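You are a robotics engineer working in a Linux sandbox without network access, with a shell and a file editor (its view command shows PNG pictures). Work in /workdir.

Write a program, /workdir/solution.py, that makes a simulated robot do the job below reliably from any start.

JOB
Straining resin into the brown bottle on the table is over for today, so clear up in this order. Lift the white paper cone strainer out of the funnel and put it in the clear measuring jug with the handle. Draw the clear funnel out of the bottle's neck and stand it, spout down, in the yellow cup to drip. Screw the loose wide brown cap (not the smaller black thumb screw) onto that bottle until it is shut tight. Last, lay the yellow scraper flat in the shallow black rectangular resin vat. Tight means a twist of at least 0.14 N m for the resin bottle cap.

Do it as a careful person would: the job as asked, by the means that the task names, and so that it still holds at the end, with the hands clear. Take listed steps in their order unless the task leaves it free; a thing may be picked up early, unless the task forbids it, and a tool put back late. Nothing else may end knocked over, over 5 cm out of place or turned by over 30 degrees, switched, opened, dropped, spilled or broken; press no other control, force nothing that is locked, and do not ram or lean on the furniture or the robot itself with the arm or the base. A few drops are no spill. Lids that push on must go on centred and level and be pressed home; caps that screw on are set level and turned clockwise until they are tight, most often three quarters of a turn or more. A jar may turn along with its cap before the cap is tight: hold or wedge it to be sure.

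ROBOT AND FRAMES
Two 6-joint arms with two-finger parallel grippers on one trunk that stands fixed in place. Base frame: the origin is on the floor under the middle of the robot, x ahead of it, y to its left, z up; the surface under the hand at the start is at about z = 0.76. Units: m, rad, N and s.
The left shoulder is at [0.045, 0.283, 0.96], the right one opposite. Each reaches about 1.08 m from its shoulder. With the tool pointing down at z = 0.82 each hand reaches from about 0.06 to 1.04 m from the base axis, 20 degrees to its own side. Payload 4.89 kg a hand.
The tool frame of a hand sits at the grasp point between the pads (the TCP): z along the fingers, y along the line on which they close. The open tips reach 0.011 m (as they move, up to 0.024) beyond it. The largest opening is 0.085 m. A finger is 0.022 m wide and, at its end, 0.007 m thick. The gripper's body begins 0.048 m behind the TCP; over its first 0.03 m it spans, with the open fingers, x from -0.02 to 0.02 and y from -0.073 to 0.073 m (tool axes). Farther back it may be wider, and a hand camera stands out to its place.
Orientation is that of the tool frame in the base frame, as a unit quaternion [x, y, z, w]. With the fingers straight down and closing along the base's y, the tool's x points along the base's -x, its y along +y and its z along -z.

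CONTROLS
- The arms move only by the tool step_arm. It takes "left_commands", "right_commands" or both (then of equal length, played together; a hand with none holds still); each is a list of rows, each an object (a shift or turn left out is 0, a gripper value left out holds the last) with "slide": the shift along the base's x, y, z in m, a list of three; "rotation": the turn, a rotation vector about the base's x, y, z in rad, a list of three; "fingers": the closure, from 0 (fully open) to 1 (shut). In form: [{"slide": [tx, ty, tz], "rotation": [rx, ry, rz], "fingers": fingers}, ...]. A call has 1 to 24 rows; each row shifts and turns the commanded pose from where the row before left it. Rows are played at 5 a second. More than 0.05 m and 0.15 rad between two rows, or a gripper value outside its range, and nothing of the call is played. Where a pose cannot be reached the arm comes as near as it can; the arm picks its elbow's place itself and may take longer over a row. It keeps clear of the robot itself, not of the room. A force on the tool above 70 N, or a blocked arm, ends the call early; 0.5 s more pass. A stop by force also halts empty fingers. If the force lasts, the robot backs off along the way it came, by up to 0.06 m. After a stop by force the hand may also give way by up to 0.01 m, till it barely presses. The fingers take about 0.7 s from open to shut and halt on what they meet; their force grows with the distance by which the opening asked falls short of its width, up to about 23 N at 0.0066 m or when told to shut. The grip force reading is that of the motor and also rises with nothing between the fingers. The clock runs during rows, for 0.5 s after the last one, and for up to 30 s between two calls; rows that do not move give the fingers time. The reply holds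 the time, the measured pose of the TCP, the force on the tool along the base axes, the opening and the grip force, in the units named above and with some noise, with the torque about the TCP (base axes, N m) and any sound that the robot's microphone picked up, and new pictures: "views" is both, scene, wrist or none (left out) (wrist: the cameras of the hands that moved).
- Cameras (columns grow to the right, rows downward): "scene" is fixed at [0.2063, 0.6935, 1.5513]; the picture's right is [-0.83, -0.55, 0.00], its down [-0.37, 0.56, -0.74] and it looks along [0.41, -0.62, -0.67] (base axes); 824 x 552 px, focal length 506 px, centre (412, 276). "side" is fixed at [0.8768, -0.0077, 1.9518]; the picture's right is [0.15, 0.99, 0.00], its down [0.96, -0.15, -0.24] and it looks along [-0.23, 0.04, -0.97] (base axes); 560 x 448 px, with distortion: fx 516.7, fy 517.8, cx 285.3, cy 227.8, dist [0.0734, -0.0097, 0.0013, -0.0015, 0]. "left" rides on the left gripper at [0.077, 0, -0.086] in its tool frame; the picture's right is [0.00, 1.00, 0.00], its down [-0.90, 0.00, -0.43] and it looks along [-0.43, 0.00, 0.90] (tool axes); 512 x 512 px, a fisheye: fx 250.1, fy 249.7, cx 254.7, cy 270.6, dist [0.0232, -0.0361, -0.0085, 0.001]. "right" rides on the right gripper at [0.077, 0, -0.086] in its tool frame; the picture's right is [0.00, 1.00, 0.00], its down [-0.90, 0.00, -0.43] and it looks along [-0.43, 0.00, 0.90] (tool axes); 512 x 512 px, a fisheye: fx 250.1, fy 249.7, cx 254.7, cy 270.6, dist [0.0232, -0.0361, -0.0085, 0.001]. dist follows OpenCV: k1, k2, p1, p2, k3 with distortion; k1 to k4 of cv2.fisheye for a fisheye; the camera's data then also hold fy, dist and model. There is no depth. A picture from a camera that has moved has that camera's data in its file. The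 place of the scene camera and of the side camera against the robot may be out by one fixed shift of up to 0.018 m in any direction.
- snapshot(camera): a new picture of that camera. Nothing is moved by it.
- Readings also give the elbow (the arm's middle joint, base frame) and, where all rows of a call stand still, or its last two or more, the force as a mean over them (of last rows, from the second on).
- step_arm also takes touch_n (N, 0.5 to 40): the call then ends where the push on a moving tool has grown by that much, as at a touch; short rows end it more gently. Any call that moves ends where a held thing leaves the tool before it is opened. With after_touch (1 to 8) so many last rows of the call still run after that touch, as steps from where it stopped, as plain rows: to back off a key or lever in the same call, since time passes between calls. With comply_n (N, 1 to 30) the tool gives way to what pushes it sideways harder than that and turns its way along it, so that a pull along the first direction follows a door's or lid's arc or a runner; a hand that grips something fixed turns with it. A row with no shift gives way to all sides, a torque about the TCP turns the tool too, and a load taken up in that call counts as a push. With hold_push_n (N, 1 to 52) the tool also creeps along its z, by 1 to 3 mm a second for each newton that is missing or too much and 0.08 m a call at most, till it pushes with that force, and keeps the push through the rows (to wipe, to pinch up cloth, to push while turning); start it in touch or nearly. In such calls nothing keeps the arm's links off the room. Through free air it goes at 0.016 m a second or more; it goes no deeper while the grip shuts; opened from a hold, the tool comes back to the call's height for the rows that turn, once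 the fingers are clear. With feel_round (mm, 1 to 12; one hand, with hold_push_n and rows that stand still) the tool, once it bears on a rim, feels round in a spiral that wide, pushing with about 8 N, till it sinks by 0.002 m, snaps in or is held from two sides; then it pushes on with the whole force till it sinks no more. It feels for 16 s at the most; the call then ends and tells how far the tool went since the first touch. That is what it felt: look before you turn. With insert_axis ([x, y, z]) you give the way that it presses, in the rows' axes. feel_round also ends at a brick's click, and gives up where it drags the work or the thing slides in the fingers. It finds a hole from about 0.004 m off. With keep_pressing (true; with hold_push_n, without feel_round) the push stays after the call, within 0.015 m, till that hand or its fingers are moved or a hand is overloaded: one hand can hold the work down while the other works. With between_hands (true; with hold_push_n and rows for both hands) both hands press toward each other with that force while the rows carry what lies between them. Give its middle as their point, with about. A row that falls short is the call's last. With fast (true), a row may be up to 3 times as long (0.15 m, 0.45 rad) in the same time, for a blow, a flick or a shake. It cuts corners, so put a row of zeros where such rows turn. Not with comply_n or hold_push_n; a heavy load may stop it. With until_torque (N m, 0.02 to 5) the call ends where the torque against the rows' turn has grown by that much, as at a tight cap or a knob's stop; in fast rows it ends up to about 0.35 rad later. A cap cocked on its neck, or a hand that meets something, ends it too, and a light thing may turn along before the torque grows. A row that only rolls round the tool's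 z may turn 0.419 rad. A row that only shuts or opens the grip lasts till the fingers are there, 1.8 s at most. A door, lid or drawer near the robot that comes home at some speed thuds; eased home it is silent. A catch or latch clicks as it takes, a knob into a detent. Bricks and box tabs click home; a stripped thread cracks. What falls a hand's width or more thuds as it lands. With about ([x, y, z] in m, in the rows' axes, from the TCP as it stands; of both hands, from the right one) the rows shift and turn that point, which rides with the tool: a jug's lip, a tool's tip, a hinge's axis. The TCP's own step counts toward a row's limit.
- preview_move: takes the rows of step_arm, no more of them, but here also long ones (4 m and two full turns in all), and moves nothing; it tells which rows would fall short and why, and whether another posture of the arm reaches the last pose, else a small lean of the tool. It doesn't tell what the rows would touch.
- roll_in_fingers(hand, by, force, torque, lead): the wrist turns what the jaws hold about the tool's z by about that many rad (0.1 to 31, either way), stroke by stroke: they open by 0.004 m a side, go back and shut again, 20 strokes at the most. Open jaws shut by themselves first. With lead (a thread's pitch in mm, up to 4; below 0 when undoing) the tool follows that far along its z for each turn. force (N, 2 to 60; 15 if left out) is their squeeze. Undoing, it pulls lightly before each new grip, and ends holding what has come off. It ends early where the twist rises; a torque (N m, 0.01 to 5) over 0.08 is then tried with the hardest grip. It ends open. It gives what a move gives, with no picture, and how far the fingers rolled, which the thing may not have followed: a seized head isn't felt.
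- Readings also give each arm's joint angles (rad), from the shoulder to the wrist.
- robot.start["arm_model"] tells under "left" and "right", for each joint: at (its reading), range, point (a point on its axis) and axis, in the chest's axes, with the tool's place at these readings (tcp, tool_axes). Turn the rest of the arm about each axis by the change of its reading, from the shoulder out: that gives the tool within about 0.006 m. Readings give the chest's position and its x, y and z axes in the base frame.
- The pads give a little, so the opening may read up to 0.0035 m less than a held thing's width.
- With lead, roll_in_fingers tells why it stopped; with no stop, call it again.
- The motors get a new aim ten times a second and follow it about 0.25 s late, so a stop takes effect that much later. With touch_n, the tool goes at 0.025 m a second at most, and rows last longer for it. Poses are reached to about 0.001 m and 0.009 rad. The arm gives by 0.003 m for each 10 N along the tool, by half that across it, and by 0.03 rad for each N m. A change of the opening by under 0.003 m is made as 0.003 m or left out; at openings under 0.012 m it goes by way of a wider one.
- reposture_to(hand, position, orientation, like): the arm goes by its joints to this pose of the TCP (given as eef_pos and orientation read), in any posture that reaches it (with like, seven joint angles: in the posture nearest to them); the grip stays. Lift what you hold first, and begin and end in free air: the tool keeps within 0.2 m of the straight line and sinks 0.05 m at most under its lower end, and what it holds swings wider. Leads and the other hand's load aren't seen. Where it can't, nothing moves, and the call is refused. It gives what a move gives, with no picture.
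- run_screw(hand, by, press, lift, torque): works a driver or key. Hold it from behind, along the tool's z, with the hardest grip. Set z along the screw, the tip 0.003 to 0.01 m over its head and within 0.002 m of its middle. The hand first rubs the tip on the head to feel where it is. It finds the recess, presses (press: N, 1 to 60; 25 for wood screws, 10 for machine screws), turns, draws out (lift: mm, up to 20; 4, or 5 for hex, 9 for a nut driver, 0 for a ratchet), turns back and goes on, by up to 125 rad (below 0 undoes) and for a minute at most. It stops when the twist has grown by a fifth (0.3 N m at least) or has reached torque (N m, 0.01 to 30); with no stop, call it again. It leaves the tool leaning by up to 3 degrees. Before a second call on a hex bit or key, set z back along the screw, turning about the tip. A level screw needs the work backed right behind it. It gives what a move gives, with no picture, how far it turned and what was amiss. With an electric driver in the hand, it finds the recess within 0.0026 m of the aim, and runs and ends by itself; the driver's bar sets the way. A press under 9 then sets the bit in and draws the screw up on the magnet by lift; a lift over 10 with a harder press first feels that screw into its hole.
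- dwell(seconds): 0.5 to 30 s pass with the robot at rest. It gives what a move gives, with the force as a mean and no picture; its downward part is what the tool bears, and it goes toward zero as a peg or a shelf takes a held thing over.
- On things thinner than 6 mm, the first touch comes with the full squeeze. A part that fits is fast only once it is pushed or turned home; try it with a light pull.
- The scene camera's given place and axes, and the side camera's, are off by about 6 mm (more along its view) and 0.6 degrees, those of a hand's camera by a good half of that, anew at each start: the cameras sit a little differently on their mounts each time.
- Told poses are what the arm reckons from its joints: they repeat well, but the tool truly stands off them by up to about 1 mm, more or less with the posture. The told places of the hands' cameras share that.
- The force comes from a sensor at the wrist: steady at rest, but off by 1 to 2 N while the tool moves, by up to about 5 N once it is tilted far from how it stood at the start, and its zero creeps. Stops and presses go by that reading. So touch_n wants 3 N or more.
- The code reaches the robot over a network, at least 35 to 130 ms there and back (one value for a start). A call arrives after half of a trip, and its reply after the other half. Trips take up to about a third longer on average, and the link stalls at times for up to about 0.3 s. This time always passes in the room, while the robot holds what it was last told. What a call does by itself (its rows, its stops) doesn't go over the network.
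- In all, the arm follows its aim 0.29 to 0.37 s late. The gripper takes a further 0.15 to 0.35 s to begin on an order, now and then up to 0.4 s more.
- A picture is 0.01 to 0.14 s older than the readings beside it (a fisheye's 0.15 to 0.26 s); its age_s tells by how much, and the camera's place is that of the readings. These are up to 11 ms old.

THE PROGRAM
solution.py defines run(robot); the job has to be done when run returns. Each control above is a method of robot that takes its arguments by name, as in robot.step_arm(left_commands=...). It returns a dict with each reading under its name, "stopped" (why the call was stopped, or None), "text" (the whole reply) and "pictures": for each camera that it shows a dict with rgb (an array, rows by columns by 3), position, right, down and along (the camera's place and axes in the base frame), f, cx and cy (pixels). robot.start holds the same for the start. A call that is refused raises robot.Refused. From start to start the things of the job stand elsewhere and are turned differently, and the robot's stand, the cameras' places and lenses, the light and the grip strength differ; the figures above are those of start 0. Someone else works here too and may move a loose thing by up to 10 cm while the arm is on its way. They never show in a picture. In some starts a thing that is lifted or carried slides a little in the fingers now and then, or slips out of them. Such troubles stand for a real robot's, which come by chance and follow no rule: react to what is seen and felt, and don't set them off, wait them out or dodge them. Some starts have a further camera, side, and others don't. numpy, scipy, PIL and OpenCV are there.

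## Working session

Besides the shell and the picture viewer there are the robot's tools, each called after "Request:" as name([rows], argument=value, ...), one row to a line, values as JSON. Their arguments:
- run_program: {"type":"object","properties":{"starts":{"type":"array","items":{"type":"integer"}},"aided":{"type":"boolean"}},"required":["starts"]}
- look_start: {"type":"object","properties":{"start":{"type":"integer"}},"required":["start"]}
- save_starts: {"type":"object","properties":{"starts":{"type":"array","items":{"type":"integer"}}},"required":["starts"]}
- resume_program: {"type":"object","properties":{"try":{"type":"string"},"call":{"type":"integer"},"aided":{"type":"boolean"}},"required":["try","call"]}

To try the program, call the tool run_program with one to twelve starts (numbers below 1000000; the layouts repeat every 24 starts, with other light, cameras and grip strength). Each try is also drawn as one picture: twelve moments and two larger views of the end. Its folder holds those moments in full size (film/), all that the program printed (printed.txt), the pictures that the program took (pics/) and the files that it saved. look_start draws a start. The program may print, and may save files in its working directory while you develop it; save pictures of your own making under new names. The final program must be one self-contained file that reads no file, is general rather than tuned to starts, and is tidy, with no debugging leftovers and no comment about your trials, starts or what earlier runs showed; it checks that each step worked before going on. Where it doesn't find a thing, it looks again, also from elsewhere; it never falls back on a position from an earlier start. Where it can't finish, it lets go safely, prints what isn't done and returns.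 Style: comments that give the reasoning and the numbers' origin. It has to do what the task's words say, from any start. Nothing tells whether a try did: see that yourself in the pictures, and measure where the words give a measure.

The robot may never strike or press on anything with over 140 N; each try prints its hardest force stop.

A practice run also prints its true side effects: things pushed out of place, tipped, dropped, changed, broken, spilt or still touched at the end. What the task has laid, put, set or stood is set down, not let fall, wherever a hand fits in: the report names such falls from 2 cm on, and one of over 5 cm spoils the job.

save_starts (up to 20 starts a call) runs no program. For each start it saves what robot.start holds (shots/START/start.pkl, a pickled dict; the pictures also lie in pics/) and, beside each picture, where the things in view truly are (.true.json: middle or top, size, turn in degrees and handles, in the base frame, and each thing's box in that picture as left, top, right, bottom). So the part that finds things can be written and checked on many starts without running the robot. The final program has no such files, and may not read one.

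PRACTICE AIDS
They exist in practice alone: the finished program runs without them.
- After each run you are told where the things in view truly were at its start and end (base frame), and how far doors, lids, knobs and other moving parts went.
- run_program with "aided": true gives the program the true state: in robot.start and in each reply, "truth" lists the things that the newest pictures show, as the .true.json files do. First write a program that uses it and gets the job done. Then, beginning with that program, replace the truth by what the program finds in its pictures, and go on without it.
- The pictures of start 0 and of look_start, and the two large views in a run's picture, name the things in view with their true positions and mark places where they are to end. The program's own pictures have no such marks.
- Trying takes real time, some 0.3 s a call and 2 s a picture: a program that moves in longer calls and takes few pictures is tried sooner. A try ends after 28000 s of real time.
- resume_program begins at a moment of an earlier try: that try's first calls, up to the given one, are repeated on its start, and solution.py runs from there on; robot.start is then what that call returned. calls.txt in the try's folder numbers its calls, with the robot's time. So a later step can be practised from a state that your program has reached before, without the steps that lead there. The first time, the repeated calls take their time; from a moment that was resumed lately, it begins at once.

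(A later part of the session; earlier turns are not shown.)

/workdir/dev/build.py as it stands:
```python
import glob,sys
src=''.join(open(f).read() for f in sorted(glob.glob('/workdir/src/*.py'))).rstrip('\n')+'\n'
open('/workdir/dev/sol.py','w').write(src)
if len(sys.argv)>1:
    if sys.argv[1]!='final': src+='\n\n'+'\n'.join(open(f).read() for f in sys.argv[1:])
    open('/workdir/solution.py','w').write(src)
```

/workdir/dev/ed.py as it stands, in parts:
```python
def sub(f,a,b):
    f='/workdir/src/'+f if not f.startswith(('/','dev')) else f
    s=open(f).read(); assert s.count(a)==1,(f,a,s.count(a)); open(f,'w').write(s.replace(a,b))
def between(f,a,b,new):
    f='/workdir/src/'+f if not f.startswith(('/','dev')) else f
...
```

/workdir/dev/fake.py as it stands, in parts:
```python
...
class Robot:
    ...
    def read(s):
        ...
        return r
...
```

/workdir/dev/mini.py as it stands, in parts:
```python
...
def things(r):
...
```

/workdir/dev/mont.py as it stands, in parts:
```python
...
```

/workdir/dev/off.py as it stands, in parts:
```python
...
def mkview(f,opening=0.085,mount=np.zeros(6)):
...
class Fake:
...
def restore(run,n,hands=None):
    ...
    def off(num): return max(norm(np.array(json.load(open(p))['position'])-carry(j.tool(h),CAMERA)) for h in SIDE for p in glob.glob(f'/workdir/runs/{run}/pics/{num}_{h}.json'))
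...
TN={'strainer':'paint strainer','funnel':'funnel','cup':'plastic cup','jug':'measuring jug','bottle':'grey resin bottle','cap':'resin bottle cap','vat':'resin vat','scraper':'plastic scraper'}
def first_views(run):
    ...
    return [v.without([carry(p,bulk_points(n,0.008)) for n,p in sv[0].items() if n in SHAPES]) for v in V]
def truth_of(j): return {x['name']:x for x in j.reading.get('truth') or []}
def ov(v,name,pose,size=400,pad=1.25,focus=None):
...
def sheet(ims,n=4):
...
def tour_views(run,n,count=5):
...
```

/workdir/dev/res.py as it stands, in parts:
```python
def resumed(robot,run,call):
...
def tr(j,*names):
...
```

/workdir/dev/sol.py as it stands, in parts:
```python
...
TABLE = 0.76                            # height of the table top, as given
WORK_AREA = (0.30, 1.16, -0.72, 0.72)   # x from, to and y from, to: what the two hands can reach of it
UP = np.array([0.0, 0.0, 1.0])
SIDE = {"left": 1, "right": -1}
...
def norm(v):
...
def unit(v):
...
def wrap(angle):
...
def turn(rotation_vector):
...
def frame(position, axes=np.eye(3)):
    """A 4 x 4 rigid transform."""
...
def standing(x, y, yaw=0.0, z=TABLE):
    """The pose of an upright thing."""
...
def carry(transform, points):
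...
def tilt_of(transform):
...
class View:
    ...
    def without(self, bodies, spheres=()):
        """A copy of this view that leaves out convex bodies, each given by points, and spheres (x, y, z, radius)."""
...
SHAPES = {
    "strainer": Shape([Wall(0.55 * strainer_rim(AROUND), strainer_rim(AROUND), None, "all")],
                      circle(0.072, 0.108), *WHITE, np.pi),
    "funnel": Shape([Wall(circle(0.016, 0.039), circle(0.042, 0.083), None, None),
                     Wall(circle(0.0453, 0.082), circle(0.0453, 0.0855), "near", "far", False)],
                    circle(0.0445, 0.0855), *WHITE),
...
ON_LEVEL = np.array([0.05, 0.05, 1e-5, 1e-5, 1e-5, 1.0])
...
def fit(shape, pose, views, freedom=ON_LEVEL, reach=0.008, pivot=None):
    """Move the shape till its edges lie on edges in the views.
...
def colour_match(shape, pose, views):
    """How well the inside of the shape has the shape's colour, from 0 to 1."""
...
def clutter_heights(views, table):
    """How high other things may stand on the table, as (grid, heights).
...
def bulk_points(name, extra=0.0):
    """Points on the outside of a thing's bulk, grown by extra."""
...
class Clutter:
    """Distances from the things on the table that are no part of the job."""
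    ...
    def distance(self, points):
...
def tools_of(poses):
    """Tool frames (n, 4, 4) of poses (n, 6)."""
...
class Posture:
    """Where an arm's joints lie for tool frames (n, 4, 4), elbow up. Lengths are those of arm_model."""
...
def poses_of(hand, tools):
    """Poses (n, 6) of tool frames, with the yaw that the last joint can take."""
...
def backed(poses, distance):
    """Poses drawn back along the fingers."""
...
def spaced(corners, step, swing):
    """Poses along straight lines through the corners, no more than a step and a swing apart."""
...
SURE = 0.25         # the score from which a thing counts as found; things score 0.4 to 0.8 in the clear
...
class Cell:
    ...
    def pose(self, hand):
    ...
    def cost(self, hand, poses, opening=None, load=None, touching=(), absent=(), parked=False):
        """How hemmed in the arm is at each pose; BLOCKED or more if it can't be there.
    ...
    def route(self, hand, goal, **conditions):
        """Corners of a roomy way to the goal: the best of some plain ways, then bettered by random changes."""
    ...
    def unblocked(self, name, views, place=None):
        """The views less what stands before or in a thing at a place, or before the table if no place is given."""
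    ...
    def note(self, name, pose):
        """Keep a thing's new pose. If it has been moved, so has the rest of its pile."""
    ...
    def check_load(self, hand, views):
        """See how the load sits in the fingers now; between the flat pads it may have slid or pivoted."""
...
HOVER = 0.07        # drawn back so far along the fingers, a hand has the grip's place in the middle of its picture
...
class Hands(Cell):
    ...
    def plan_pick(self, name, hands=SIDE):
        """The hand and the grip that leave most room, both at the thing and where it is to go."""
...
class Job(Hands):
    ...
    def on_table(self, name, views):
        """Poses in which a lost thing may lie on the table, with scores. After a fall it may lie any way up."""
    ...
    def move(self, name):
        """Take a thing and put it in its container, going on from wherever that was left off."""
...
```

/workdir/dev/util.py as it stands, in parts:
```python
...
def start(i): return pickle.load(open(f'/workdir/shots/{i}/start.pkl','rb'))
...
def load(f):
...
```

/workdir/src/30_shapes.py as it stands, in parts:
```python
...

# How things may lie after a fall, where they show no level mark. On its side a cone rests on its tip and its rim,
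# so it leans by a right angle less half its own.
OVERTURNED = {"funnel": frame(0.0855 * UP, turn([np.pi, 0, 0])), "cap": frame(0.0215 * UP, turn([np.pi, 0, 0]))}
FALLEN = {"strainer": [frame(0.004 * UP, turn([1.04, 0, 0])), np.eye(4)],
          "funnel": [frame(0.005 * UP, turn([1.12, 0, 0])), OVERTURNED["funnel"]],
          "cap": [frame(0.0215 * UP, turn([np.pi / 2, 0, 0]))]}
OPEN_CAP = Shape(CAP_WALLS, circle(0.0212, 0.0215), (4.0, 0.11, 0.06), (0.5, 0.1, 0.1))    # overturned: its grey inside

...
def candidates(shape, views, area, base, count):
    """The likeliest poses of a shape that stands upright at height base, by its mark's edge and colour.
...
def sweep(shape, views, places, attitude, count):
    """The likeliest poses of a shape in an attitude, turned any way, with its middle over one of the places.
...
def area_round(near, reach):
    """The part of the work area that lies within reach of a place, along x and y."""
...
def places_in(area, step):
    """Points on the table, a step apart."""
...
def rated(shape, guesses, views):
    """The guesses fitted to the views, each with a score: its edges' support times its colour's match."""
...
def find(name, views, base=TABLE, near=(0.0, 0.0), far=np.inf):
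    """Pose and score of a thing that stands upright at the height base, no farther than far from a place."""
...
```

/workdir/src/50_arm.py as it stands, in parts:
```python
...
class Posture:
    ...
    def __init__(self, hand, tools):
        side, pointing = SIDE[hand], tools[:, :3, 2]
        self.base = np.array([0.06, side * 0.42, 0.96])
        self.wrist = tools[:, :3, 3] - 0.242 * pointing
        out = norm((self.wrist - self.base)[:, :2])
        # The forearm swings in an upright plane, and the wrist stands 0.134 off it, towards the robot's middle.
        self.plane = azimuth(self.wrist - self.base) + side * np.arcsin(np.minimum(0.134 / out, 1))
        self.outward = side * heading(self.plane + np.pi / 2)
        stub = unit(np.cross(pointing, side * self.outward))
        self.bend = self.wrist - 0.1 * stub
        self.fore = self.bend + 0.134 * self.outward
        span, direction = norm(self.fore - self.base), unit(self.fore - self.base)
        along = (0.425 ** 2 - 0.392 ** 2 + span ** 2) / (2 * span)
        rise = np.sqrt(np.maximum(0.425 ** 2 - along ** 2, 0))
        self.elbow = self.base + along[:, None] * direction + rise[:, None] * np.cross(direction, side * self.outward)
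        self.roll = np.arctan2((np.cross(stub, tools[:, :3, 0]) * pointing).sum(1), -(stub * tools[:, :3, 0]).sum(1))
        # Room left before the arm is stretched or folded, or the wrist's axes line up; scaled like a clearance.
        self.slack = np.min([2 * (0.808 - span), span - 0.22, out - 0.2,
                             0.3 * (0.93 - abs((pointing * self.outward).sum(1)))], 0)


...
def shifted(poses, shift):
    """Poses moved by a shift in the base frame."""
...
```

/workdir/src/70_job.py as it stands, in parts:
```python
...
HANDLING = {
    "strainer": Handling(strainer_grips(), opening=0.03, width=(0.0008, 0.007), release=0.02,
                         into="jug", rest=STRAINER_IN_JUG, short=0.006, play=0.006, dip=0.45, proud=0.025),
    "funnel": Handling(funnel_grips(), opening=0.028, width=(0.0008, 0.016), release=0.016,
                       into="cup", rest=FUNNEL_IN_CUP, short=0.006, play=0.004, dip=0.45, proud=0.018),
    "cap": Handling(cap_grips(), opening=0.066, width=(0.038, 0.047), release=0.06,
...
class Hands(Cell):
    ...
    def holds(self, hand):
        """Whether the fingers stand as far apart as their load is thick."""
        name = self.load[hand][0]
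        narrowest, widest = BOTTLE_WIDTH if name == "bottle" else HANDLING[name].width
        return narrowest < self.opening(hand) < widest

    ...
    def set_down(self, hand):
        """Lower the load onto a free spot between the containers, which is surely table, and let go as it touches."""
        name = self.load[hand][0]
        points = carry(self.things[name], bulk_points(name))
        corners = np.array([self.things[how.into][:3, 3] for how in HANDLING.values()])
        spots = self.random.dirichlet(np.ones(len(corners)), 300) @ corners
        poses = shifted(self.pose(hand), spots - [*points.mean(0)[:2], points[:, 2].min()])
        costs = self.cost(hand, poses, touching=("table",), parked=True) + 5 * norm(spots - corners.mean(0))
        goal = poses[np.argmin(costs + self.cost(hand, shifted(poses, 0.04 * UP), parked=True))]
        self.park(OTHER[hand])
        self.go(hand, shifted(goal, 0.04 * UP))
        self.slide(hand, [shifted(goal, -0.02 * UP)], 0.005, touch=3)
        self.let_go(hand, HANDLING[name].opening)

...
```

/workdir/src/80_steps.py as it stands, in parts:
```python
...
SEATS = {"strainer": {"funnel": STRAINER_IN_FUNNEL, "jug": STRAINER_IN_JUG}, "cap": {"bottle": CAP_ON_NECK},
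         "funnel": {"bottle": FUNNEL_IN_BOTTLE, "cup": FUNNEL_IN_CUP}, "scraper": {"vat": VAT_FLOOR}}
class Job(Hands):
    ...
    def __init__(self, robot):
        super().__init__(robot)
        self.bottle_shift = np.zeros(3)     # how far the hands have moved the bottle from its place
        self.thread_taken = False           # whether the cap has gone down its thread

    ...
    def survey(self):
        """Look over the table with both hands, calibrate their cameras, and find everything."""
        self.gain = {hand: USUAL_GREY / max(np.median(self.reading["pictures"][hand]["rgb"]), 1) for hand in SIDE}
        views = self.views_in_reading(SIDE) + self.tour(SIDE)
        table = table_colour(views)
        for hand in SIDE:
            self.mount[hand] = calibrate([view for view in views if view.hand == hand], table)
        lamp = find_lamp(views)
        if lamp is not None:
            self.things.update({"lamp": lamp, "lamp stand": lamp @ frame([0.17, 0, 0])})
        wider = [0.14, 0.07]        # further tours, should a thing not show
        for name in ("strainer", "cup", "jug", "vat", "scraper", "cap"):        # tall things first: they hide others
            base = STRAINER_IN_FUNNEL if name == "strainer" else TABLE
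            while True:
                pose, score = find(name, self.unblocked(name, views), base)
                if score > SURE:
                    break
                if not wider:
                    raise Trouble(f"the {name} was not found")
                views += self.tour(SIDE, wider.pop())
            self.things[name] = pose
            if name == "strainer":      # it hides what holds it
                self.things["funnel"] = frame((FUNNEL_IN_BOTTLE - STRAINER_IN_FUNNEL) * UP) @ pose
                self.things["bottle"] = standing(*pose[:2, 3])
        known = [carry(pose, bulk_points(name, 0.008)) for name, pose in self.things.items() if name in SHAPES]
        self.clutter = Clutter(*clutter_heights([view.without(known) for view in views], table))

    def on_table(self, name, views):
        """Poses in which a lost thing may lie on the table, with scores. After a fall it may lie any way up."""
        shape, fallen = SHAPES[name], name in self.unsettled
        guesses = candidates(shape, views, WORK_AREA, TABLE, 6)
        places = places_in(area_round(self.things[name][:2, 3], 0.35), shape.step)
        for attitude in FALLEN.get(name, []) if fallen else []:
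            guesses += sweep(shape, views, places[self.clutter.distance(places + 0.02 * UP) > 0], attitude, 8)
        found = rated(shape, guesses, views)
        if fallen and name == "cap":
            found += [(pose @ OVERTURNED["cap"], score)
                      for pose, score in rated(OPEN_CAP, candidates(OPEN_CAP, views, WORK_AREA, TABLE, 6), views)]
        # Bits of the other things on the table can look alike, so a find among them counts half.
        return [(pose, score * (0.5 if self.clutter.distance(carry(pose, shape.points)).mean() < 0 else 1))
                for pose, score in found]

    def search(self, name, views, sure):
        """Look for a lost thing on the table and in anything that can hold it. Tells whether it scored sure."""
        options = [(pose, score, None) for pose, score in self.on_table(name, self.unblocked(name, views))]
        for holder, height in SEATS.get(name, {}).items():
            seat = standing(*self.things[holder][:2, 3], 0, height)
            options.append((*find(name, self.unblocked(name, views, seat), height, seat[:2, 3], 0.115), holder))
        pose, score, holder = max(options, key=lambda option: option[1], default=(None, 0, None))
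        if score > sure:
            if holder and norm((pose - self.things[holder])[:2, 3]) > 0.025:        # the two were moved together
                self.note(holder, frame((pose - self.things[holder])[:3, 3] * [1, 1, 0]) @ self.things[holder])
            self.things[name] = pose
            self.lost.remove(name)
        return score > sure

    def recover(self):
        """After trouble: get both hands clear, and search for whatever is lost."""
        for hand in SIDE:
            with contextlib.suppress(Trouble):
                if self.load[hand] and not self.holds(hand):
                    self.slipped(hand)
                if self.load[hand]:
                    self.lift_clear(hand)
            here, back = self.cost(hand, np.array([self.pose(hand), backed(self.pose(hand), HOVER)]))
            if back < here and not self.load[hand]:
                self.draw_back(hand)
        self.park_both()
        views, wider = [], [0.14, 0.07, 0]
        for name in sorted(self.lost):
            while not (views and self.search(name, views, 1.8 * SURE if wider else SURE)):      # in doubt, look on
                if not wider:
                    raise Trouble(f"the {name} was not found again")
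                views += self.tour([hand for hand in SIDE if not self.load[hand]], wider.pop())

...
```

```bash
cd /workdir && cat > /tmp/a.py <<'EOF'
exec(open('/workdir/dev/off.py').read())
run='034_start48'
j,V=tour_views(run,52); j.lost={'funnel'}; j.unsettled={'funnel'}
t=truth_of(j).get('funnel'); print(t)
W=j.unblocked('funnel',V)
F=sorted(j.on_table('funnel',W),key=lambda x:-x[1])[:5]
for p,s in F: print(p[:3,3].round(3),round(np.degrees(tilt_of(p))),round(s,2),carry(p,0.043*UP).round(3))
print(j.clutter.distance(np.array([[0.784,0.257,0.78]])))
c=np.array([0.784,0.257,0.782])
sheet([ov(v,'funnel',F[0][0],300,1.0,(c,0.12)) for v in W],5)
print(json.dumps(pickle.load(open('shots/0/start.pkl','rb'))['arm_model']['right'])[:1500])
EOF
python /tmp/a.py
```

```text
{'name': 'funnel', 'centre': [0.784, 0.257, 0.782], 'size': [0.097, 0.088, 0.086], 'yaw': -50.0, 'tilt': 66, 'foot_top_z': [0.716, 0.848]}
[ 0.693 -0.664  0.76 ] 0 0.22 [ 0.693 -0.664  0.803]
[0.931 0.184 0.765] 64 0.21 [0.969 0.179 0.784]
[0.934 0.188 0.763] 64 0.21 [0.972 0.182 0.782]
[1.021 0.121 0.76 ] 0 0.21 [1.021 0.121 0.803]
[0.93  0.181 0.766] 68 0.2 [0.97  0.182 0.782]
[0.0035]
{"at": [0.04049, 0.07156, 0.0, 1.38265, 1.45368, 1.5708, 0.04119], "range": [[-2.96706, 2.96706], [-1.65806, 1.95477], [0.0, 0.0], [0.03491, 2.86234], [-1.15192, 4.76475], [-2.96706, 2.96706], [-3.05433, 3.05433]], "point": [[0.06, -0.42, 0.0], [0.0544, -0.2821, 0.0], [0.0544, -0.2821, 0.0], [0.0901, -0.4118, 0.4239], [0.4791, -0.396, 0.4695], [0.474, -0.2691, 0.4695], [0.5738, -0.265, 0.3694]], "axis": [[0.0, 0.0, 1.0], [-0.0405, 0.9992, 0.0], [0.0, 0.0, 0.0], [-0.0405, 0.9992, 0.0], [0.0405, -0.9992, 0.0], [-0.9992, -0.0405, 0.0005], [-0.0005, 0.0, -1.0]], "slides": [false, false, false, false, false, false, false], "tcp":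 [0.5738, -0.265, 0.2274], "tool_axes": [[-1.0, 0.0007, 0.0005], [0.0007, 1.0, 0.0], [-0.0005, 0.0, -1.0]]}
```

View /workdir/out/m1.png

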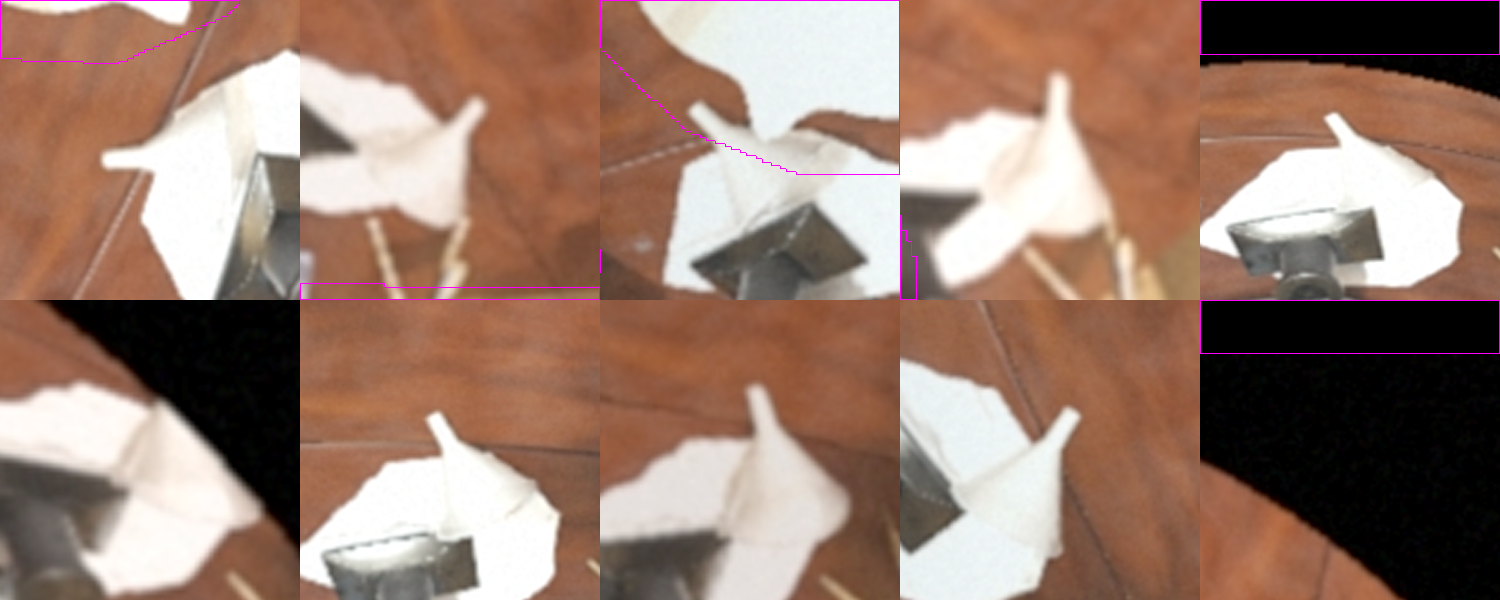

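```bash
cd /workdir && sed -n 76,104p runs/034_start53/calls.txt | cut -c1-200; cat > /tmp/a.py <<'EOF'
exec(open('/workdir/dev/off.py').read())
import glob
rows=[]
for f in glob.glob('runs/03*/state.pkl'):
    S=pickle.load(open(f,'rb'))
    for n,st in S.items():
        r=st['reading']
        for h in SIDE:
            q=np.array(r[h+'_joint angles']); T=frame(r[h+'_eef_pos'],Rotation.from_quat(r[h+'_orientation']).as_matrix())
            P=Posture(h,T[None]); span=norm(P.fore-P.base)[0]
            fore=unit(P.fore-P.elbow)[0]; stub=unit(P.wrist-P.bend)[0]; ax=SIDE[h]*P.outward[0]
            ang=np.arctan2(np.cross(fore,stub)@ax,fore@stub)
            rows.append((SIDE[h],*q,span,ang))
R=np.array(rows); print(R.shape); print(R.min(0).round(2)); print(R.max(0).round(2))
for s in (1,-1):
    m=R[:,0]==s; print(s,np.ptp(wrap(R[m,5]+R[m,9])).round(3),np.median(wrap(R[m,5]+R[m,9])).round(3),np.ptp(wrap(R[m,5]-R[m,9])).round(3))
k=np.argsort(R[:,8])[:3]; print(R[k].round(2))
EOF
python /tmp/a.py
```

```text
76 214.0 s step_arm
77 217.4 s step_arm
78 218.3 s step_arm
79 224.2 s step_arm
80 227.1 s step_arm
81 227.9 s step_arm
82 233.5 s step_arm
83 235.0 s step_arm
84 240.6 s step_arm
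85 241.4 s step_arm
86 247.2 s step_arm
87 248.6 s step_arm
88 249.5 s step_arm
89 255.5 s step_arm
90 256.7 s step_arm
91 262.4 s step_arm
92 263.8 s step_arm
93 269.4 s step_arm
94 270.4 s step_arm
95 271.3 s step_arm
96 277.1 s step_arm
97 278.5 s step_arm
98 279.4 s step_arm
99 285.3 s step_arm
100 287.7 s step_arm
101 293.3 s step_arm
102 294.6 s step_arm
103 300.7 s step_arm
104 302.1 s step_arm
(2572, 10)
[-1.   -0.96 -0.48  0.    0.38  0.18  0.45 -2.51  0.28 -2.31]
[1.   1.06 1.38 0.   2.44 3.88 2.41 2.83 0.8  1.39]
1 0.01 1.571 6.253
-1 0.01 1.571 6.273
[[ 1.    0.38  0.02  0.    2.44  2.99  1.5  -0.12  0.28 -1.42]
 [ 1.    0.38  0.02  0.    2.44  2.99  1.5  -0.12  0.28 -1.42]
 [ 1.    0.38  0.02  0.    2.44  2.99  1.5  -0.12  0.28 -1.42]]
```

```bash
cd /workdir && grep -n "#7[0-9]\|#8[0-9]" runs/034_start53/log.txt | cut -c1-200 | head -30; cat > /tmp/a.py <<'EOF'
exec(open('/workdir/dev/off.py').read())
S=pickle.load(open('runs/034_start53/state.pkl','rb')); print([k for k in S if k>66])
for n in (78,88,98):
    if n not in S: continue
    j,V=restore('034_start53',n); j.check_load('left',V) if j.load['left'] else j.check_load('right',V)
    taker='right' if j.load['left'] else 'left'
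    grip=j.plan_pick('funnel',[taker])[1]
    goal=backed(poses_of(taker,j.things['funnel']@grip)[0],HOVER)
    P=spaced([j.pose(taker),*j.route(taker,goal,opening=0.085)],0.02,0.12); A=Posture(taker,tools_of(P))
    fore=unit(A.fore-A.elbow); stub=unit(A.wrist-A.bend); ax=SIDE[taker]*A.outward
    print(taker,goal.round(2),np.arctan2((np.cross(fore,stub)*ax).sum(1),(fore*stub).sum(1)).round(1)[::2],A.slack.min().round(3))
EOF
python /tmp/a.py
```

```text
49:#70 t201 spot (funnel) -> 0.910 funnel [0.685, 0.168, 0.846] tilt 180 yaw 0 | err [0, 1, 0] tilt 180 yaw 165.0 
50:#72 t204 spot (funnel) -> 0.783 funnel [0.685, 0.167, 0.846] tilt 180 yaw 0 | err [0, 0, 0] tilt 180 yaw 165.0 
51:#73 t206 grip (left funnel . 0.028) -> True w 0.0131 
52:#75 t208 check_load (left) -> 0.838 funnel [0.685, 0.167, 0.884] tilt 180 yaw -0 | err [1, -1, -2] tilt 180 yaw 165.0 w 0.0131 
53:#78 t218 check_load (left) -> 0.716 funnel [0.618, 0.137, 1.12] tilt 94 yaw 138 | err [0, -3, -4] tilt 94 yaw -48.0 w 0.0131 
54:#78 t218 plan_pick (funnel) -> (right .)  
55:#80 step_arm STOP ['right hand out of reach, approached as far as the arm can: row 11 (row 11: joint 4 at its end (1 is at the shoulder); short by 0.038 m and 0.07 rad)'] [[0.5, 0.022, 1.13]]
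56:#80 hand_over (left) RAISED Trouble('the right arm fell short')
57:#80 move (funnel) RAISED Trouble('the right arm fell short')
58:#81 step_arm STOP ['right hand out of reach, approached as far as the arm can: row 1 (row 1: joint 4 at its end (1 is at the shoulder); short by 0.009 m and 0.017 rad)'] [[0.498, 0.018, 1.13]]
59:#81 recover () RAISED Trouble('the right arm fell short')
60:#84 t241 recover () -> None  
61:#85 t241 check_load (left) -> 0.581 funnel [0.442, 0.439, 1.148] tilt 160 yaw 50 | err [1, -1, -1] tilt 160 yaw -145.0 w 0.0131 
62:#88 t250 check_load (left) -> 0.695 funnel [0.618, 0.137, 1.119] tilt 94 yaw 138 | err [2, -4, -4] tilt 94 yaw -48.0 w 0.0131 
63:#88 t250 plan_pick (funnel) -> (right .)  
[68, 70, 72, 75, 78, 85, 88, 95, 98]
right [ 0.57 -0.01  1.04  0.38  1.33  1.56] [ 0.  -0.1 -0.2 -0.3 -0.4 -0.5 -0.6 -0.7 -0.8 -0.9 -1.  -1.1 -1.2 -1.3
 -1.5 -1.7 -2.  -2.3 -2.5 -2.7 -2.9 -3.1  3.   2.8] 0.044
right [ 0.57 -0.01  1.04  0.38  1.32  1.57] [ 0.  -0.1 -0.2 -0.3 -0.4 -0.5 -0.6 -0.7 -0.8 -0.9 -1.  -1.1 -1.1 -1.3
 -1.5 -1.7 -2.  -2.3 -2.5 -2.7 -2.9 -3.1  3.   2.8] 0.043
right [ 0.57 -0.01  1.05  0.37  1.32  1.56] [ 0.   0.   0.   0.  -0.  -0.1 -0.3 -0.5 -0.7 -1.  -1.2 -1.5 -1.7 -2.
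 -2.2 -2.3 -2.5 -2.6 -2.8 -3.   3.1  2.8] 0.043
```

```bash
cd /workdir && cat > /tmp/e.py <<'EOF'
exec(open('/workdir/dev/ed.py').read())
sub('50_arm.py','''        # Room left before the arm is stretched or folded, or the wrist's axes line up; scaled like a clearance.
        self.slack = np.min([2 * (0.808 - span), span - 0.22, out - 0.2,
                             0.3 * (0.93 - abs((pointing * self.outward).sum(1)))], 0)
''','''        # Room left before the arm is stretched or folded, the wrist's axes line up, or the wrist folds back onto the
        # forearm, where its joint ends; scaled like a clearance.
        self.slack = np.min([2 * (0.808 - span), span - 0.22, out - 0.2,
                             0.3 * (0.93 - abs((pointing * self.outward).sum(1))),
                             0.3 * (0.9 + (stub * unit(self.fore - self.elbow)).sum(1))], 0)
''')
between('70_job.py','''        name = self.load[hand][0]
        points = carry(self.things[name], bulk_points(name))
        corners''','''        goal = poses[np.argmin(costs + self.cost(hand, shifted(poses, 0.04''','''        name, hold = self.load[hand]
        corners = np.array([self.things[how.into][:3, 3] for how in HANDLING.values()])
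        spots = self.random.dirichlet(np.ones(len(corners)), 400) @ corners
        poses = np.tile(self.pose(hand), (len(spots), 1))
        poses[1::2, 3:] = 0         # a hand that lies level can't get low enough, so it may also point straight down
        points = np.array([carry(tool @ hold, bulk_points(name)) for tool in tools_of(poses)])
        poses = shifted(poses, spots - np.c_[points.mean(1)[:, :2], points[..., 2].min(1)])
        costs = self.cost(hand, poses, touching=("table",), parked=True) + 5 * norm(spots - corners.mean(0))
        costs[1::2] += 10
''')
EOF
python /tmp/e.py; cat > /tmp/a.py <<'EOF'
exec(open('/workdir/dev/off.py').read())
import re
for run in sorted(os.path.basename(r) for r in glob.glob('runs/034*')+glob.glob('runs/031*')):
    L=[re.match(r'#(\d+) t\d+ search \((\w+) (\S+)\) -> (\w+)',l) for l in open(f'runs/{run}/log.txt')]; L=[m.groups() for m in L if m]
    F=first_views(run); seen=0
    for n,name,thr,ok in L:
        if thr!='0.450' or (seen and ok=='False'): continue
        seen=ok=='False'
        try: j,V=tour_views(run,int(n))
        except Exception as e: print(run,n,'ERR',e); continue
        j.lost={name}; j.unsettled={name}; j.things[name]=standing(*j.things[name][:2,3])
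        t=truth_of(j).get(TN[name]); W=j.unblocked(name,V); sh=SHAPES[name]
        R=sorted(j.on_table(name,W),key=lambda x:-x[1]); out=[]; got=set()
        for p,s in R:
            true=t is not None and norm(carry(p,sh.points).mean(0)[:2]-t['centre'][:2])<0.03
            if true in got: continue
            got.add(true); s0=fit(sh,p,F,ON_LEVEL*0.02)[1]*colour_match(sh,p,F)
            out.append(f"{'TRUE' if true else 'false'} {s:.2f} first {s0:.2f} cl {j.clutter.distance(carry(p,sh.points)).mean():.3f}")
        print(run,n,name,ok,t and t['tilt'],'|',' | '.join(out),flush=True)
EOF
timeout 560 python /tmp/a.py
```

```text
031_start23 22 strainer True 12 | false 0.26 first 0.07 cl 0.119
031_start23 139 scraper True 0 | TRUE 0.49 first 0.00 cl 0.241 | false 0.17 first 0.31 cl -0.013
031_start37 105 scraper True 0 | TRUE 0.88 first 0.00 cl 0.116
031_start43 108 scraper True 0 | TRUE 0.68 first 0.00 cl 0.151
031_start45 115 scraper True 0 | TRUE 0.78 first 0.00 cl 0.139
034_start48 52 funnel False 66 | false 0.22 first 0.17 cl 0.003
034_start49 48 funnel True 180 | TRUE 0.47 first 0.00 cl 0.338 | false 0.26 first 0.00 cl 0.216
034_start49 62 funnel True 180 | TRUE 0.48 first 0.00 cl 0.338 | false 0.26 first 0.00 cl 0.188
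034_start49 79 funnel True 180 | TRUE 0.55 first 0.00 cl 0.347 | false 0.25 first 0.00 cl 0.186
034_start49 129 cap True 0 | TRUE 0.60 first 0.01 cl 0.180 | false 0.23 first 0.05 cl 0.014
034_start49 146 cap True 180 | TRUE 0.57 first 0.01 cl 0.165 | false 0.24 first 0.09 cl 0.009
034_start49 163 cap True 180 | TRUE 0.52 first 0.00 cl 0.328 | false 0.24 first 0.05 cl 0.013
034_start51 52 funnel True 66 | TRUE 0.63 first 0.00 cl 0.195 | false 0.22 first 0.17 cl 0.007
034_start51 69 funnel True 66 | TRUE 0.62 first 0.00 cl 0.196 | false 0.23 first 0.24 cl 0.010
034_start51 110 cap False 90 | TRUE 0.42 first 0.00 cl 0.180 | false 0.24 first 0.24 cl 0.019
034_start53 48 funnel True 180 | TRUE 0.55 first 0.00 cl 0.079 | false 0.39 first 0.41 cl 0.010
034_start53 65 funnel True 180 | TRUE 0.50 first 0.00 cl 0.142 | false 0.41 first 0.39 cl 0.000
034_start54 51 funnel True 66 | TRUE 0.68 first 0.00 cl 0.292 | false 0.30 first 0.31 cl 0.015
034_start54 68 funnel False 161 | TRUE 0.36 first 0.00 cl 0.152 | false 0.29 first 0.30 cl 0.015
034_start58 48 funnel True 66 | TRUE 0.65 first 0.00 cl 0.136 | false 0.28 first 0.00 cl 0.159
034_start58 65 funnel True 1 | false 0.36 first 0.35 cl 0.018
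034_start58 105 cap True None | false 0.52 first 0.02 cl 0.159
034_start58 123 cap True 180 | TRUE 0.57 first 0.00 cl 0.164 | false 0.23 first 0.05 cl 0.013
034_start58 141 cap True None | false 0.61 first 0.02 cl 0.292
034_start58 206 scraper True 0 | TRUE 0.85 first 0.00 cl 0.172
```

```bash
cd /workdir && cat > /tmp/e.py <<'EOF'
exec(open('/workdir/dev/ed.py').read())
sub('80_steps.py','''        self.bottle_shift = np.zeros(3)     # how far the hands have moved the bottle from its place
''','''        self.first_views = []               # of the table as it was found
        self.first_bulk = {}                # name: points round where that thing stood in them
        self.bottle_shift = np.zeros(3)     # how far the hands have moved the bottle from its place
''')
sub('80_steps.py','''        known = [carry(pose, bulk_points(name, 0.008)) for name, pose in self.things.items() if name in SHAPES]
        self.clutter = Clutter(*clutter_heights([view.without(known) for view in views], table))
''','''        self.first_views = views
        self.first_bulk = {name: carry(self.things[name], bulk_points(name, 0.008)) for name in SHAPES}
        self.clutter = Clutter(*clutter_heights([view.without(self.first_bulk.values()) for view in views], table))
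''')
between('80_steps.py','''        shape, fallen = SHAPES[name], name in self.unsettled''','''    def search(''','''        shape, fallen = SHAPES[name], name in self.unsettled
        before = [view.without([self.first_bulk[name]]) for view in self.first_views]

        def news(look, guesses):
            """Bits of other things can look alike, but those were in the first views too, and that is taken off."""
            return [(pose, score - rated(look, [pose], before)[0][1])
                    for pose, score in rated(look, guesses, views) if score > SURE]

        guesses = candidates(shape, views, WORK_AREA, TABLE, 6)
        places = places_in(area_round(self.things[name][:2, 3], 0.35), shape.step)      # as far as it may roll
        for attitude in FALLEN.get(name, []) if fallen else []:
            guesses += sweep(shape, views, places[self.clutter.distance(places + 0.02 * UP) > 0], attitude, 8)
        found = news(shape, guesses)
        if fallen and name == "cap":
            found += [(pose @ OVERTURNED["cap"], score)
                      for pose, score in news(OPEN_CAP, candidates(OPEN_CAP, views, WORK_AREA, TABLE, 6))]
        return found

''')
between('30_shapes.py','# How things may lie after a fall','OPEN_CAP =','''# How things may lie after a fall, where they show no level mark. On its side a cone rests on its tip and its rim,
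# so it leans by a right angle less half its own; overturned, the funnel may also have one side up on a low thing.
OVERTURNED = {"funnel": frame(0.0855 * UP, turn([np.pi, 0, 0])), "cap": frame(0.0215 * UP, turn([np.pi, 0, 0]))}
FALLEN = {"strainer": [frame(0.004 * UP, turn([1.04, 0, 0])), np.eye(4)],
          "funnel": [frame(0.005 * UP, turn([1.12, 0, 0])), OVERTURNED["funnel"], frame(0.097 * UP, turn([2.84, 0, 0]))],
          "cap": [frame(0.0215 * UP, turn([np.pi / 2, 0, 0]))]}
''')
sub('dev/off.py','''def truth_of(j)''','''def with_first(j,run):
    r=f'/workdir/runs/{run}'; sv=pickle.load(open(r+'/survey.pkl','rb'))
    j.first_views=[mkview(f,0.085,sv[3][h]) for h in SIDE for f in sorted(glob.glob(f'{r}/pics/*_{h}.png'))[:6]]
    j.first_bulk={n:carry(sv[0][n],bulk_points(n,0.008)) for n in SHAPES}
def truth_of(j)''')
EOF
python /tmp/e.py; cat > /tmp/a.py <<'EOF'
exec(open('/workdir/dev/off.py').read())
import re
from multiprocessing import Pool
jobs=[]
for run in sorted(os.path.basename(r) for r in glob.glob('runs/034*')+glob.glob('runs/031*')):
    L=[re.match(r'#(\d+) t\d+ search \((\w+) (\S+)\) -> (\w+)',l) for l in open(f'runs/{run}/log.txt')]; L=[m.groups() for m in L if m]; seen=0
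    for n,name,thr,ok in L:
        if thr!='0.450' or (seen and ok=='False'): continue
        seen=ok=='False'; jobs.append((run,int(n),name))
jobs.append(('034_start51',137,'cap'))
def f(a):
    run,n,name=a
    j,V=tour_views(run,n); with_first(j,run)
    j.lost={name}; j.unsettled={name}; j.things[name]=standing(*j.things[name][:2,3])
    t=truth_of(j).get(TN[name]); W=j.unblocked(name,V); sh=SHAPES[name]; t0=time.process_time()
    R=sorted(j.on_table(name,W),key=lambda x:-x[1]); out=[]; got=set()
    for p,s in R:
        true=t is not None and norm(carry(p,sh.points).mean(0)[:2]-t['centre'][:2])<0.03
        if true in got: continue
        got.add(true); out.append(f"{'TRUE' if true else 'false'} {s:.2f} tilt {np.degrees(tilt_of(p)):.0f} at {p[:2,3].round(2)}")
    for holder,height in SEATS[name].items():
        seat=standing(*j.things[holder][:2,3],0,height); p,s=find(name,j.unblocked(name,V,seat),height,seat[:2,3],0.115); out.append(f'{holder} {s:.2f}')
    return f"{run[4:]} {n} {name} {t and t['tilt']} | "+' | '.join(out)+f' {time.process_time()-t0:.0f}s'
with Pool(4) as P:
    for l in P.imap(f,jobs): print(l,flush=True)
EOF
nproc; timeout 570 python /tmp/a.py
```

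```text
2
start23 22 strainer 12 | false 0.02 tilt 61 at [ 0.75 -0.32] | funnel 0.60 | jug 0.00 8s
start23 139 scraper 0 | TRUE 0.49 tilt 0 at [ 0.79 -0.11] | false 0.04 tilt 0 at [ 0.99 -0.61] | vat 0.00 3s
start37 105 scraper 0 | TRUE 0.88 tilt 0 at [ 0.95 -0.29] | vat 0.05 3s
start43 108 scraper 0 | TRUE 0.68 tilt 0 at [0.69 0.1 ] | vat 0.06 3s
start45 115 scraper 0 | TRUE 0.77 tilt 0 at [ 0.83 -0.35] | vat 0.00 3s
start48 52 funnel 66 | false 0.08 tilt 68 at [0.93 0.18] | bottle 0.13 | cup 0.00 15s
start49 48 funnel 180 | TRUE 0.47 tilt 180 at [0.53 0.  ] | false 0.04 tilt 167 at [ 0.73 -0.26] | bottle 0.06 | cup 0.07 13s
start49 62 funnel 180 | TRUE 0.48 tilt 180 at [0.53 0.  ] | false 0.04 tilt 167 at [ 0.73 -0.26] | bottle 0.07 | cup 0.07 14s
start49 79 funnel 180 | TRUE 0.55 tilt 180 at [ 0.58 -0.09] | false 0.04 tilt 162 at [ 0.74 -0.22] | bottle 0.08 | cup 0.04 17s
start49 129 cap 0 | TRUE 0.59 tilt 0 at [0.67 0.07] | bottle 0.16 20s
start49 146 cap 180 | TRUE 0.57 tilt 180 at [0.68 0.08] | false 0.09 tilt 180 at [ 1.11 -0.41] | bottle 0.16 20s
start49 163 cap 180 | TRUE 0.52 tilt 180 at [ 0.59 -0.06] | false 0.08 tilt 180 at [ 1.11 -0.41] | bottle 0.16 20s
start51 52 funnel 66 | TRUE 0.63 tilt 66 at [0.74 0.11] | false 0.07 tilt 64 at [0.96 0.18] | bottle 0.13 | cup 0.03 20s
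start51 69 funnel 66 | TRUE 0.62 tilt 66 at [0.74 0.11] | false 0.07 tilt 64 at [0.96 0.19] | bottle 0.12 | cup 0.00 17s
start51 110 cap 90 | TRUE 0.41 tilt 90 at [0.78 0.04] | false 0.05 tilt 180 at [ 1.16 -0.41] | bottle 0.24 22s
start53 48 funnel 180 | TRUE 0.57 tilt 175 at [0.72 0.26] | false 0.05 tilt 65 at [0.93 0.23] | bottle 0.07 | cup 0.00 16s
start53 65 funnel 180 | TRUE 0.50 tilt 180 at [0.69 0.17] | false 0.05 tilt 65 at [0.93 0.23] | bottle 0.00 | cup 0.00 19s
start54 51 funnel 66 | TRUE 0.68 tilt 66 at [0.67 0.04] | false 0.14 tilt 0 at [0.82 0.27] | bottle 0.19 | cup 0.05 15s
start54 68 funnel 161 | TRUE 0.43 tilt 161 at [ 0.67 -0.32] | false 0.13 tilt 0 at [0.82 0.27] | bottle 0.16 | cup 0.00 15s
start58 48 funnel 66 | TRUE 0.65 tilt 65 at [0.69 0.05] | false 0.15 tilt 65 at [0.93 0.19] | bottle 0.15 | cup 0.01 15s
start58 65 funnel 1 | false 0.00 tilt 168 at [ 0.84 -0.3 ] | bottle 0.13 | cup 0.49 13s
start58 105 cap None | false 0.49 tilt 90 at [ 0.8  -0.02] | bottle 0.23 20s
start58 123 cap 180 | TRUE 0.57 tilt 180 at [0.64 0.17] | bottle 0.25 19s
start58 141 cap None | false 0.61 tilt 180 at [ 0.67 -0.08] | bottle 0.23 20s
start58 206 scraper 0 | TRUE 0.85 tilt 0 at [0.75 0.01] | vat 0.05 3s
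start51 137 cap 172 | bottle 0.30 19s
```

```bash
cd /workdir && cat > /tmp/e.py <<'EOF'
exec(open('/workdir/dev/ed.py').read())
between('80_steps.py','''    def search(''','''    def recover(''','''    def search(self, name, views):
        """Look for a lost thing on the table and in anything that can hold it. Tells whether it was found."""
        options = [(pose, score, None) for pose, score in self.on_table(name, self.unblocked(name, views))]
        for holder, height in SEATS.get(name, {}).items():
            seat = standing(*self.things[holder][:2, 3], 0, height)
            pose, score = find(name, self.unblocked(name, views, seat), height, seat[:2, 3], 0.115)
            options.append((pose, score - 0.1, holder))     # an empty holder's own rim gives 0.1 to 0.3
        pose, score, holder = max(options, key=lambda option: option[1], default=(None, 0, None))
        if score > SURE:
            if holder and norm((pose - self.things[holder])[:2, 3]) > 0.025:        # the two were moved together
                self.note(holder, frame((pose - self.things[holder])[:3, 3] * [1, 1, 0]) @ self.things[holder])
            self.things[name] = pose
            self.lost.remove(name)
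        return score > SURE

''')
sub('80_steps.py','''            while not (views and self.search(name, views, 1.8 * SURE if wider else SURE)):      # in doubt, look on
''','''            while not (views and self.search(name, views)):
''')
sub('30_shapes.py','''FALLEN = {"strainer": [frame(0.004 * UP, turn([1.04, 0, 0])), np.eye(4)],
          "funnel": [frame(0.005 * UP, turn([1.12, 0, 0])), OVERTURNED["funnel"], frame(0.097 * UP, turn([2.84, 0, 0]))],
''','''FALLEN = {"strainer": [frame(0.004 * UP, turn([1.04, 0, 0])), np.eye(4)],
          "funnel": [frame(0.005 * UP, turn([1.12, 0, 0])), frame(0.097 * UP, turn([2.84, 0, 0])),
                     OVERTURNED["funnel"]],
''')
sub('dev/res.py','''    j.gain=''','''    j.first_bulk={n:carry(sv[0][n],bulk_points(n,0.008)) for n in SHAPES}
    j.gain=''')
EOF
python /tmp/e.py; cat > /tmp/a.py <<'EOF'
exec(open('/workdir/dev/off.py').read())
for run,n in (('031_start23',139),('031_start37',105),('031_start43',108),('031_start45',115),('034_start58',206)):
    j,V=tour_views(run,n); with_first(j,run); out=[]
    for name,holder in (('cap','bottle'),('funnel','cup'),('strainer','jug')):
        height=SEATS[name][holder]; j.lost={name}
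        seat=standing(*j.things[holder][:2,3],0,height); p,s=find(name,j.unblocked(name,V,seat),height,seat[:2,3],0.115); out.append(f'{name} {s:.2f}')
    for name in ('jug','cup','bottle','vat'):
        j.lost={name}; j.unsettled=set(); R=sorted(j.on_table(name,j.unblocked(name,V)),key=lambda x:-x[1])[:2]; out.append(f'{name} '+' '.join(f'{s:.2f}/{norm((p-j.things[name])[:2,3]):.2f}' for p,s in R))
    print(run,' | '.join(out),flush=True)
EOF
timeout 570 python /tmp/a.py
```

```text
031_start23 cap 0.37 | funnel 0.52 | strainer 0.84 | jug  | cup  | bottle  | vat 0.69/0.00
031_start37 cap 0.58 | funnel 0.69 | strainer 0.80 | jug  | cup  | bottle 0.60/0.00 | vat 0.70/0.00
031_start43 cap 0.53 | funnel 0.59 | strainer 0.69 | jug  | cup  | bottle 0.53/0.00 | vat 0.66/0.00
031_start45 cap 0.54 | funnel 0.52 | strainer 0.65 | jug  | cup  | bottle 0.45/0.00 | vat 0.71/0.00
034_start58 cap 0.60 | funnel 0.51 | strainer 0.78 | jug  | cup  | bottle 0.57/0.00 | vat 0.72/0.00
```

```bash
cd /workdir && cat > /tmp/y.py <<'EOF'
def run(robot):
    j=resumed(robot,'034_start53',75); j.unsettled.add('funnel')
    j.move('funnel'); tr(j,'funnel','cup')
EOF
python dev/build.py dev/hook.py dev/res.py /tmp/y.py
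```

```text
(no output)
```

Request:
resume_program(try="034_start53", call=75, aided=true)

```text
start 53: the program ran to its end; ended at 262 s after 22 calls; force stops 0; side effects: none; picture: runs/035_start53/film.png
truly, at the start (base frame, m): paint strainer middle [0.754, 0.099, 0.98], turned -164.0 degrees; measuring jug middle [0.501, 0.224, 0.832], turned -94.0 degrees; funnel middle [0.75, 0.098, 0.934], turned -164.0 degrees; plastic beaker top [0.643, 0.099, 0.764], turned -160.0 degrees; grey resin bottle middle [0.754, 0.099, 0.844], turned 154.0 degrees; plastic scraper middle [0.693, -0.083, 0.765], turned -129.0 degrees; vat top [0.555, -0.34, 0.764], turned 149.0 degrees; plastic cup middle [0.643, 0.099, 0.81], turned -160.0 degrees
truly, at the end (base frame, m): paint strainer middle [0.501, 0.24, 0.89], turned -161.0 degrees; measuring jug middle [0.501, 0.224, 0.832], turned -94.0 degrees; funnel middle [0.64, 0.098, 0.835], turned 128.0 degrees; plastic beaker top [0.643, 0.099, 0.764], turned -160.0 degrees; grey resin bottle middle [0.754, 0.099, 0.844], turned 154.0 degrees; plastic scraper middle [0.693, -0.083, 0.765], turned -129.0 degrees; vat top [0.555, -0.34, 0.764], turned 149.0 degrees; plastic cup middle [0.643, 0.099, 0.81], turned -160.0 degrees; resin bottle cap middle [0.879, -0.039, 0.771], turned -90.0 degrees; middle table drawer middle [0.65, -0.187, 0.658], slid to 0.0 (shut 0.0, open 0.33); left table drawer middle [0.65, 0.316, 0.658], slid to 0.0 (shut 0.0, open 0.33); plate thumb screw middle [0.941, 0.039, 0.768], turned -90.0 degrees; resin vat middle [0.555, -0.34, 0.773], turned 149.0 degrees; build plate middle [0.919, 0.276, 0.804], turned -75.0 degrees; crumpled paper towel middle [0.892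, 0.309, 0.765], its own corners [[0.886, 0.378, 0.764], [0.833, 0.301, 0.76], [0.913, 0.165, 0.766], [0.936, 0.317, 0.76]], 82% lying open
truly, parts that move: spray trigger turns from 0 (shut) to 26 (open) degrees: -0 at the start, -0 to -0 on the way, -0 at the end; easel back leg turns from 0 (shut) to 34 (open) degrees: -0 at the start, -0 to -0 on the way, -0 at the end; left vat clamp turns from 0 (shut) to 90 (open) degrees: 0 at the start, 0 to 0 on the way, 0 at the end; printer carriage slides from -88 (shut) to 55 (open) mm: -0 at the start, -0 to -0 on the way, -0 at the end; right vat clamp turns from 0 (shut) to 90 (open) degrees: 0 at the start, 0 to 0 on the way, 0 at the end; printer home button slides from 0 (shut) to 2 (open) mm: -0 at the start, -0 to -0 on the way, -0 at the end; printer clean button slides from 0 (shut) to 2 (open) mm: -0 at the start, -0 to -0 on the way, -0 at the end; printer print button slides from 0 (shut) to 2 (open) mm: -0 at the start, -0 to -0 on the way, -0 at the end
```

```bash
cd /workdir && python dev/build.py && (time python dev/fake.py $(seq 0 23) 2>&1 | cut -c1-170)
```

```text
0  str l fun l cap r hl 3.3/0.08 hr 3.4/0.04 scr r | arm:-0 | 181s cpu3
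1  str l fun l cap r hl 9.0/0.04 hr 5.1/0.00 scr r | arm:-1 | 164s cpu3
2  str r fun l cap r hl 6.0/0.04 hr 5.5/0.00 scr r | arm:-1 jug:12 | 153s cpu3
3  str l fun l cap r hl 13.9/0.08 hr 5.2/0.00 scr r | arm:-1 | 164s cpu3
4  str l fun r cap r hl 2.7/0.00 hr 4.5/0.00 scr r | arm:1 | 167s cpu3
5  str l fun l cap r hl 13.0/0.04 hr 5.6/0.04 scr r | arm:-1 | 163s cpu3
6  str l fun l cap r hl 647.7/0.12 hr 4.5/0.12 scr r | arm:-1 jug:29 | 167s cpu3
7  str r fun r cap r hl 622.8/0.12 hr 7.3/0.21 scr l | lamp:27 arm:1 | 174s cpu3
8  str l fun l cap r hl 4.1/0.00 hr 5.6/0.04 scr r | arm:0 | 167s cpu3
9  str l fun r cap r hl 2.8/0.00 hr 2.6/0.00 scr r | lamp:27 arm:-1 | 165s cpu3
10  str l fun r cap r hl 11.4/0.08 hr 3.9/0.04 scr r | arm:-1 | 173s cpu3
11  str l fun l cap r hl 6.3/0.04 hr 9.1/0.04 scr r | lamp:29 arm:-0 jug:29 | 174s cpu3
12  str l fun l cap r hl 3.0/0.04 hr 4.6/0.00 scr r | arm:-0 | 170s cpu3
13  str l fun l cap r hl 12.7/0.12 hr 2.5/0.00 scr r | arm:-1 | 156s cpu3
14  str l fun l cap r hl 7.2/0.00 hr 3.3/0.00 scr r | lamp:23 arm:-0 | 147s cpu2
15  str l fun l cap r hl 2.3/0.00 hr 2.9/0.00 scr r | arm:1 | 175s cpu3
16  str l fun r cap r hl 324.0/0.12 hr 10.0/0.16 scr r | tub:24 spray:23 lamp:23 arm:0 | 181s cpu3
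17  str l fun l cap r hl 2.3/0.00 hr 2.3/0.00 scr r | arm:-1 | 166s cpu3
18  str l fun l cap r hl 4.8/0.08 hr 3.7/0.04 scr r | arm:-1 | 175s cpu3
19  str l fun r cap r hl 2.6/0.00 hr 5.4/0.04 scr r | arm:-1 | 176s cpu3
20  str l fun r cap r hl 7.8/0.00 hr 6.5/0.04 scr r | arm:-1 | 162s cpu3
21  str l fun l cap r hl 7.0/0.00 hr 2.6/0.00 scr r | lamp:28 arm:0 | 170s cpu3
22  str l fun l cap r hl 209.1/0.00 hr 2.4/0.00 scr r | arm:-1 | 160s cpu3
23  str l fun l cap r hl 12.1/0.08 hr 2.3/0.00 scr r | arm:-1 | 161s cpu3
real	1m8.888s
user	1m4.414s
sys	0m4.566s
```

```bash
cd /workdir && python dev/build.py final && awk 'length>120' solution.py | wc -l && wc -l solution.py && grep -n -i "trial\|start\b\|debug\|TODO\|print(" solution.py | cut -c1-160; cp solution.py /tmp/final_v1.py; cp -r src /tmp/src_v6
```

```text
0
1779 solution.py
259:        def misfit(trial):
262:                view.set_mount(trial)
265:            return np.r_[np.einsum("nij,nj->ni", weights, gaps[:, :2] * 1000).ravel(), trial / spread]
450:    start, total = pose, np.zeros(6)
455:            return start, 0.0
878:        self.robot, self.reading = robot, robot.start
956:        start = self.pose(hand)
959:            paths = [spaced([start, *way, goal], 0.02, 0.12) for way in ways]
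969:                        for end in (start, goal)]
975:            corners = np.array(way if len(way) > 1 else spaced([start, *way, goal], 0.01, 0.05))
1779:        print(f"Not done, because {trouble}:", "; ".join(words for words, _ in steps))
```

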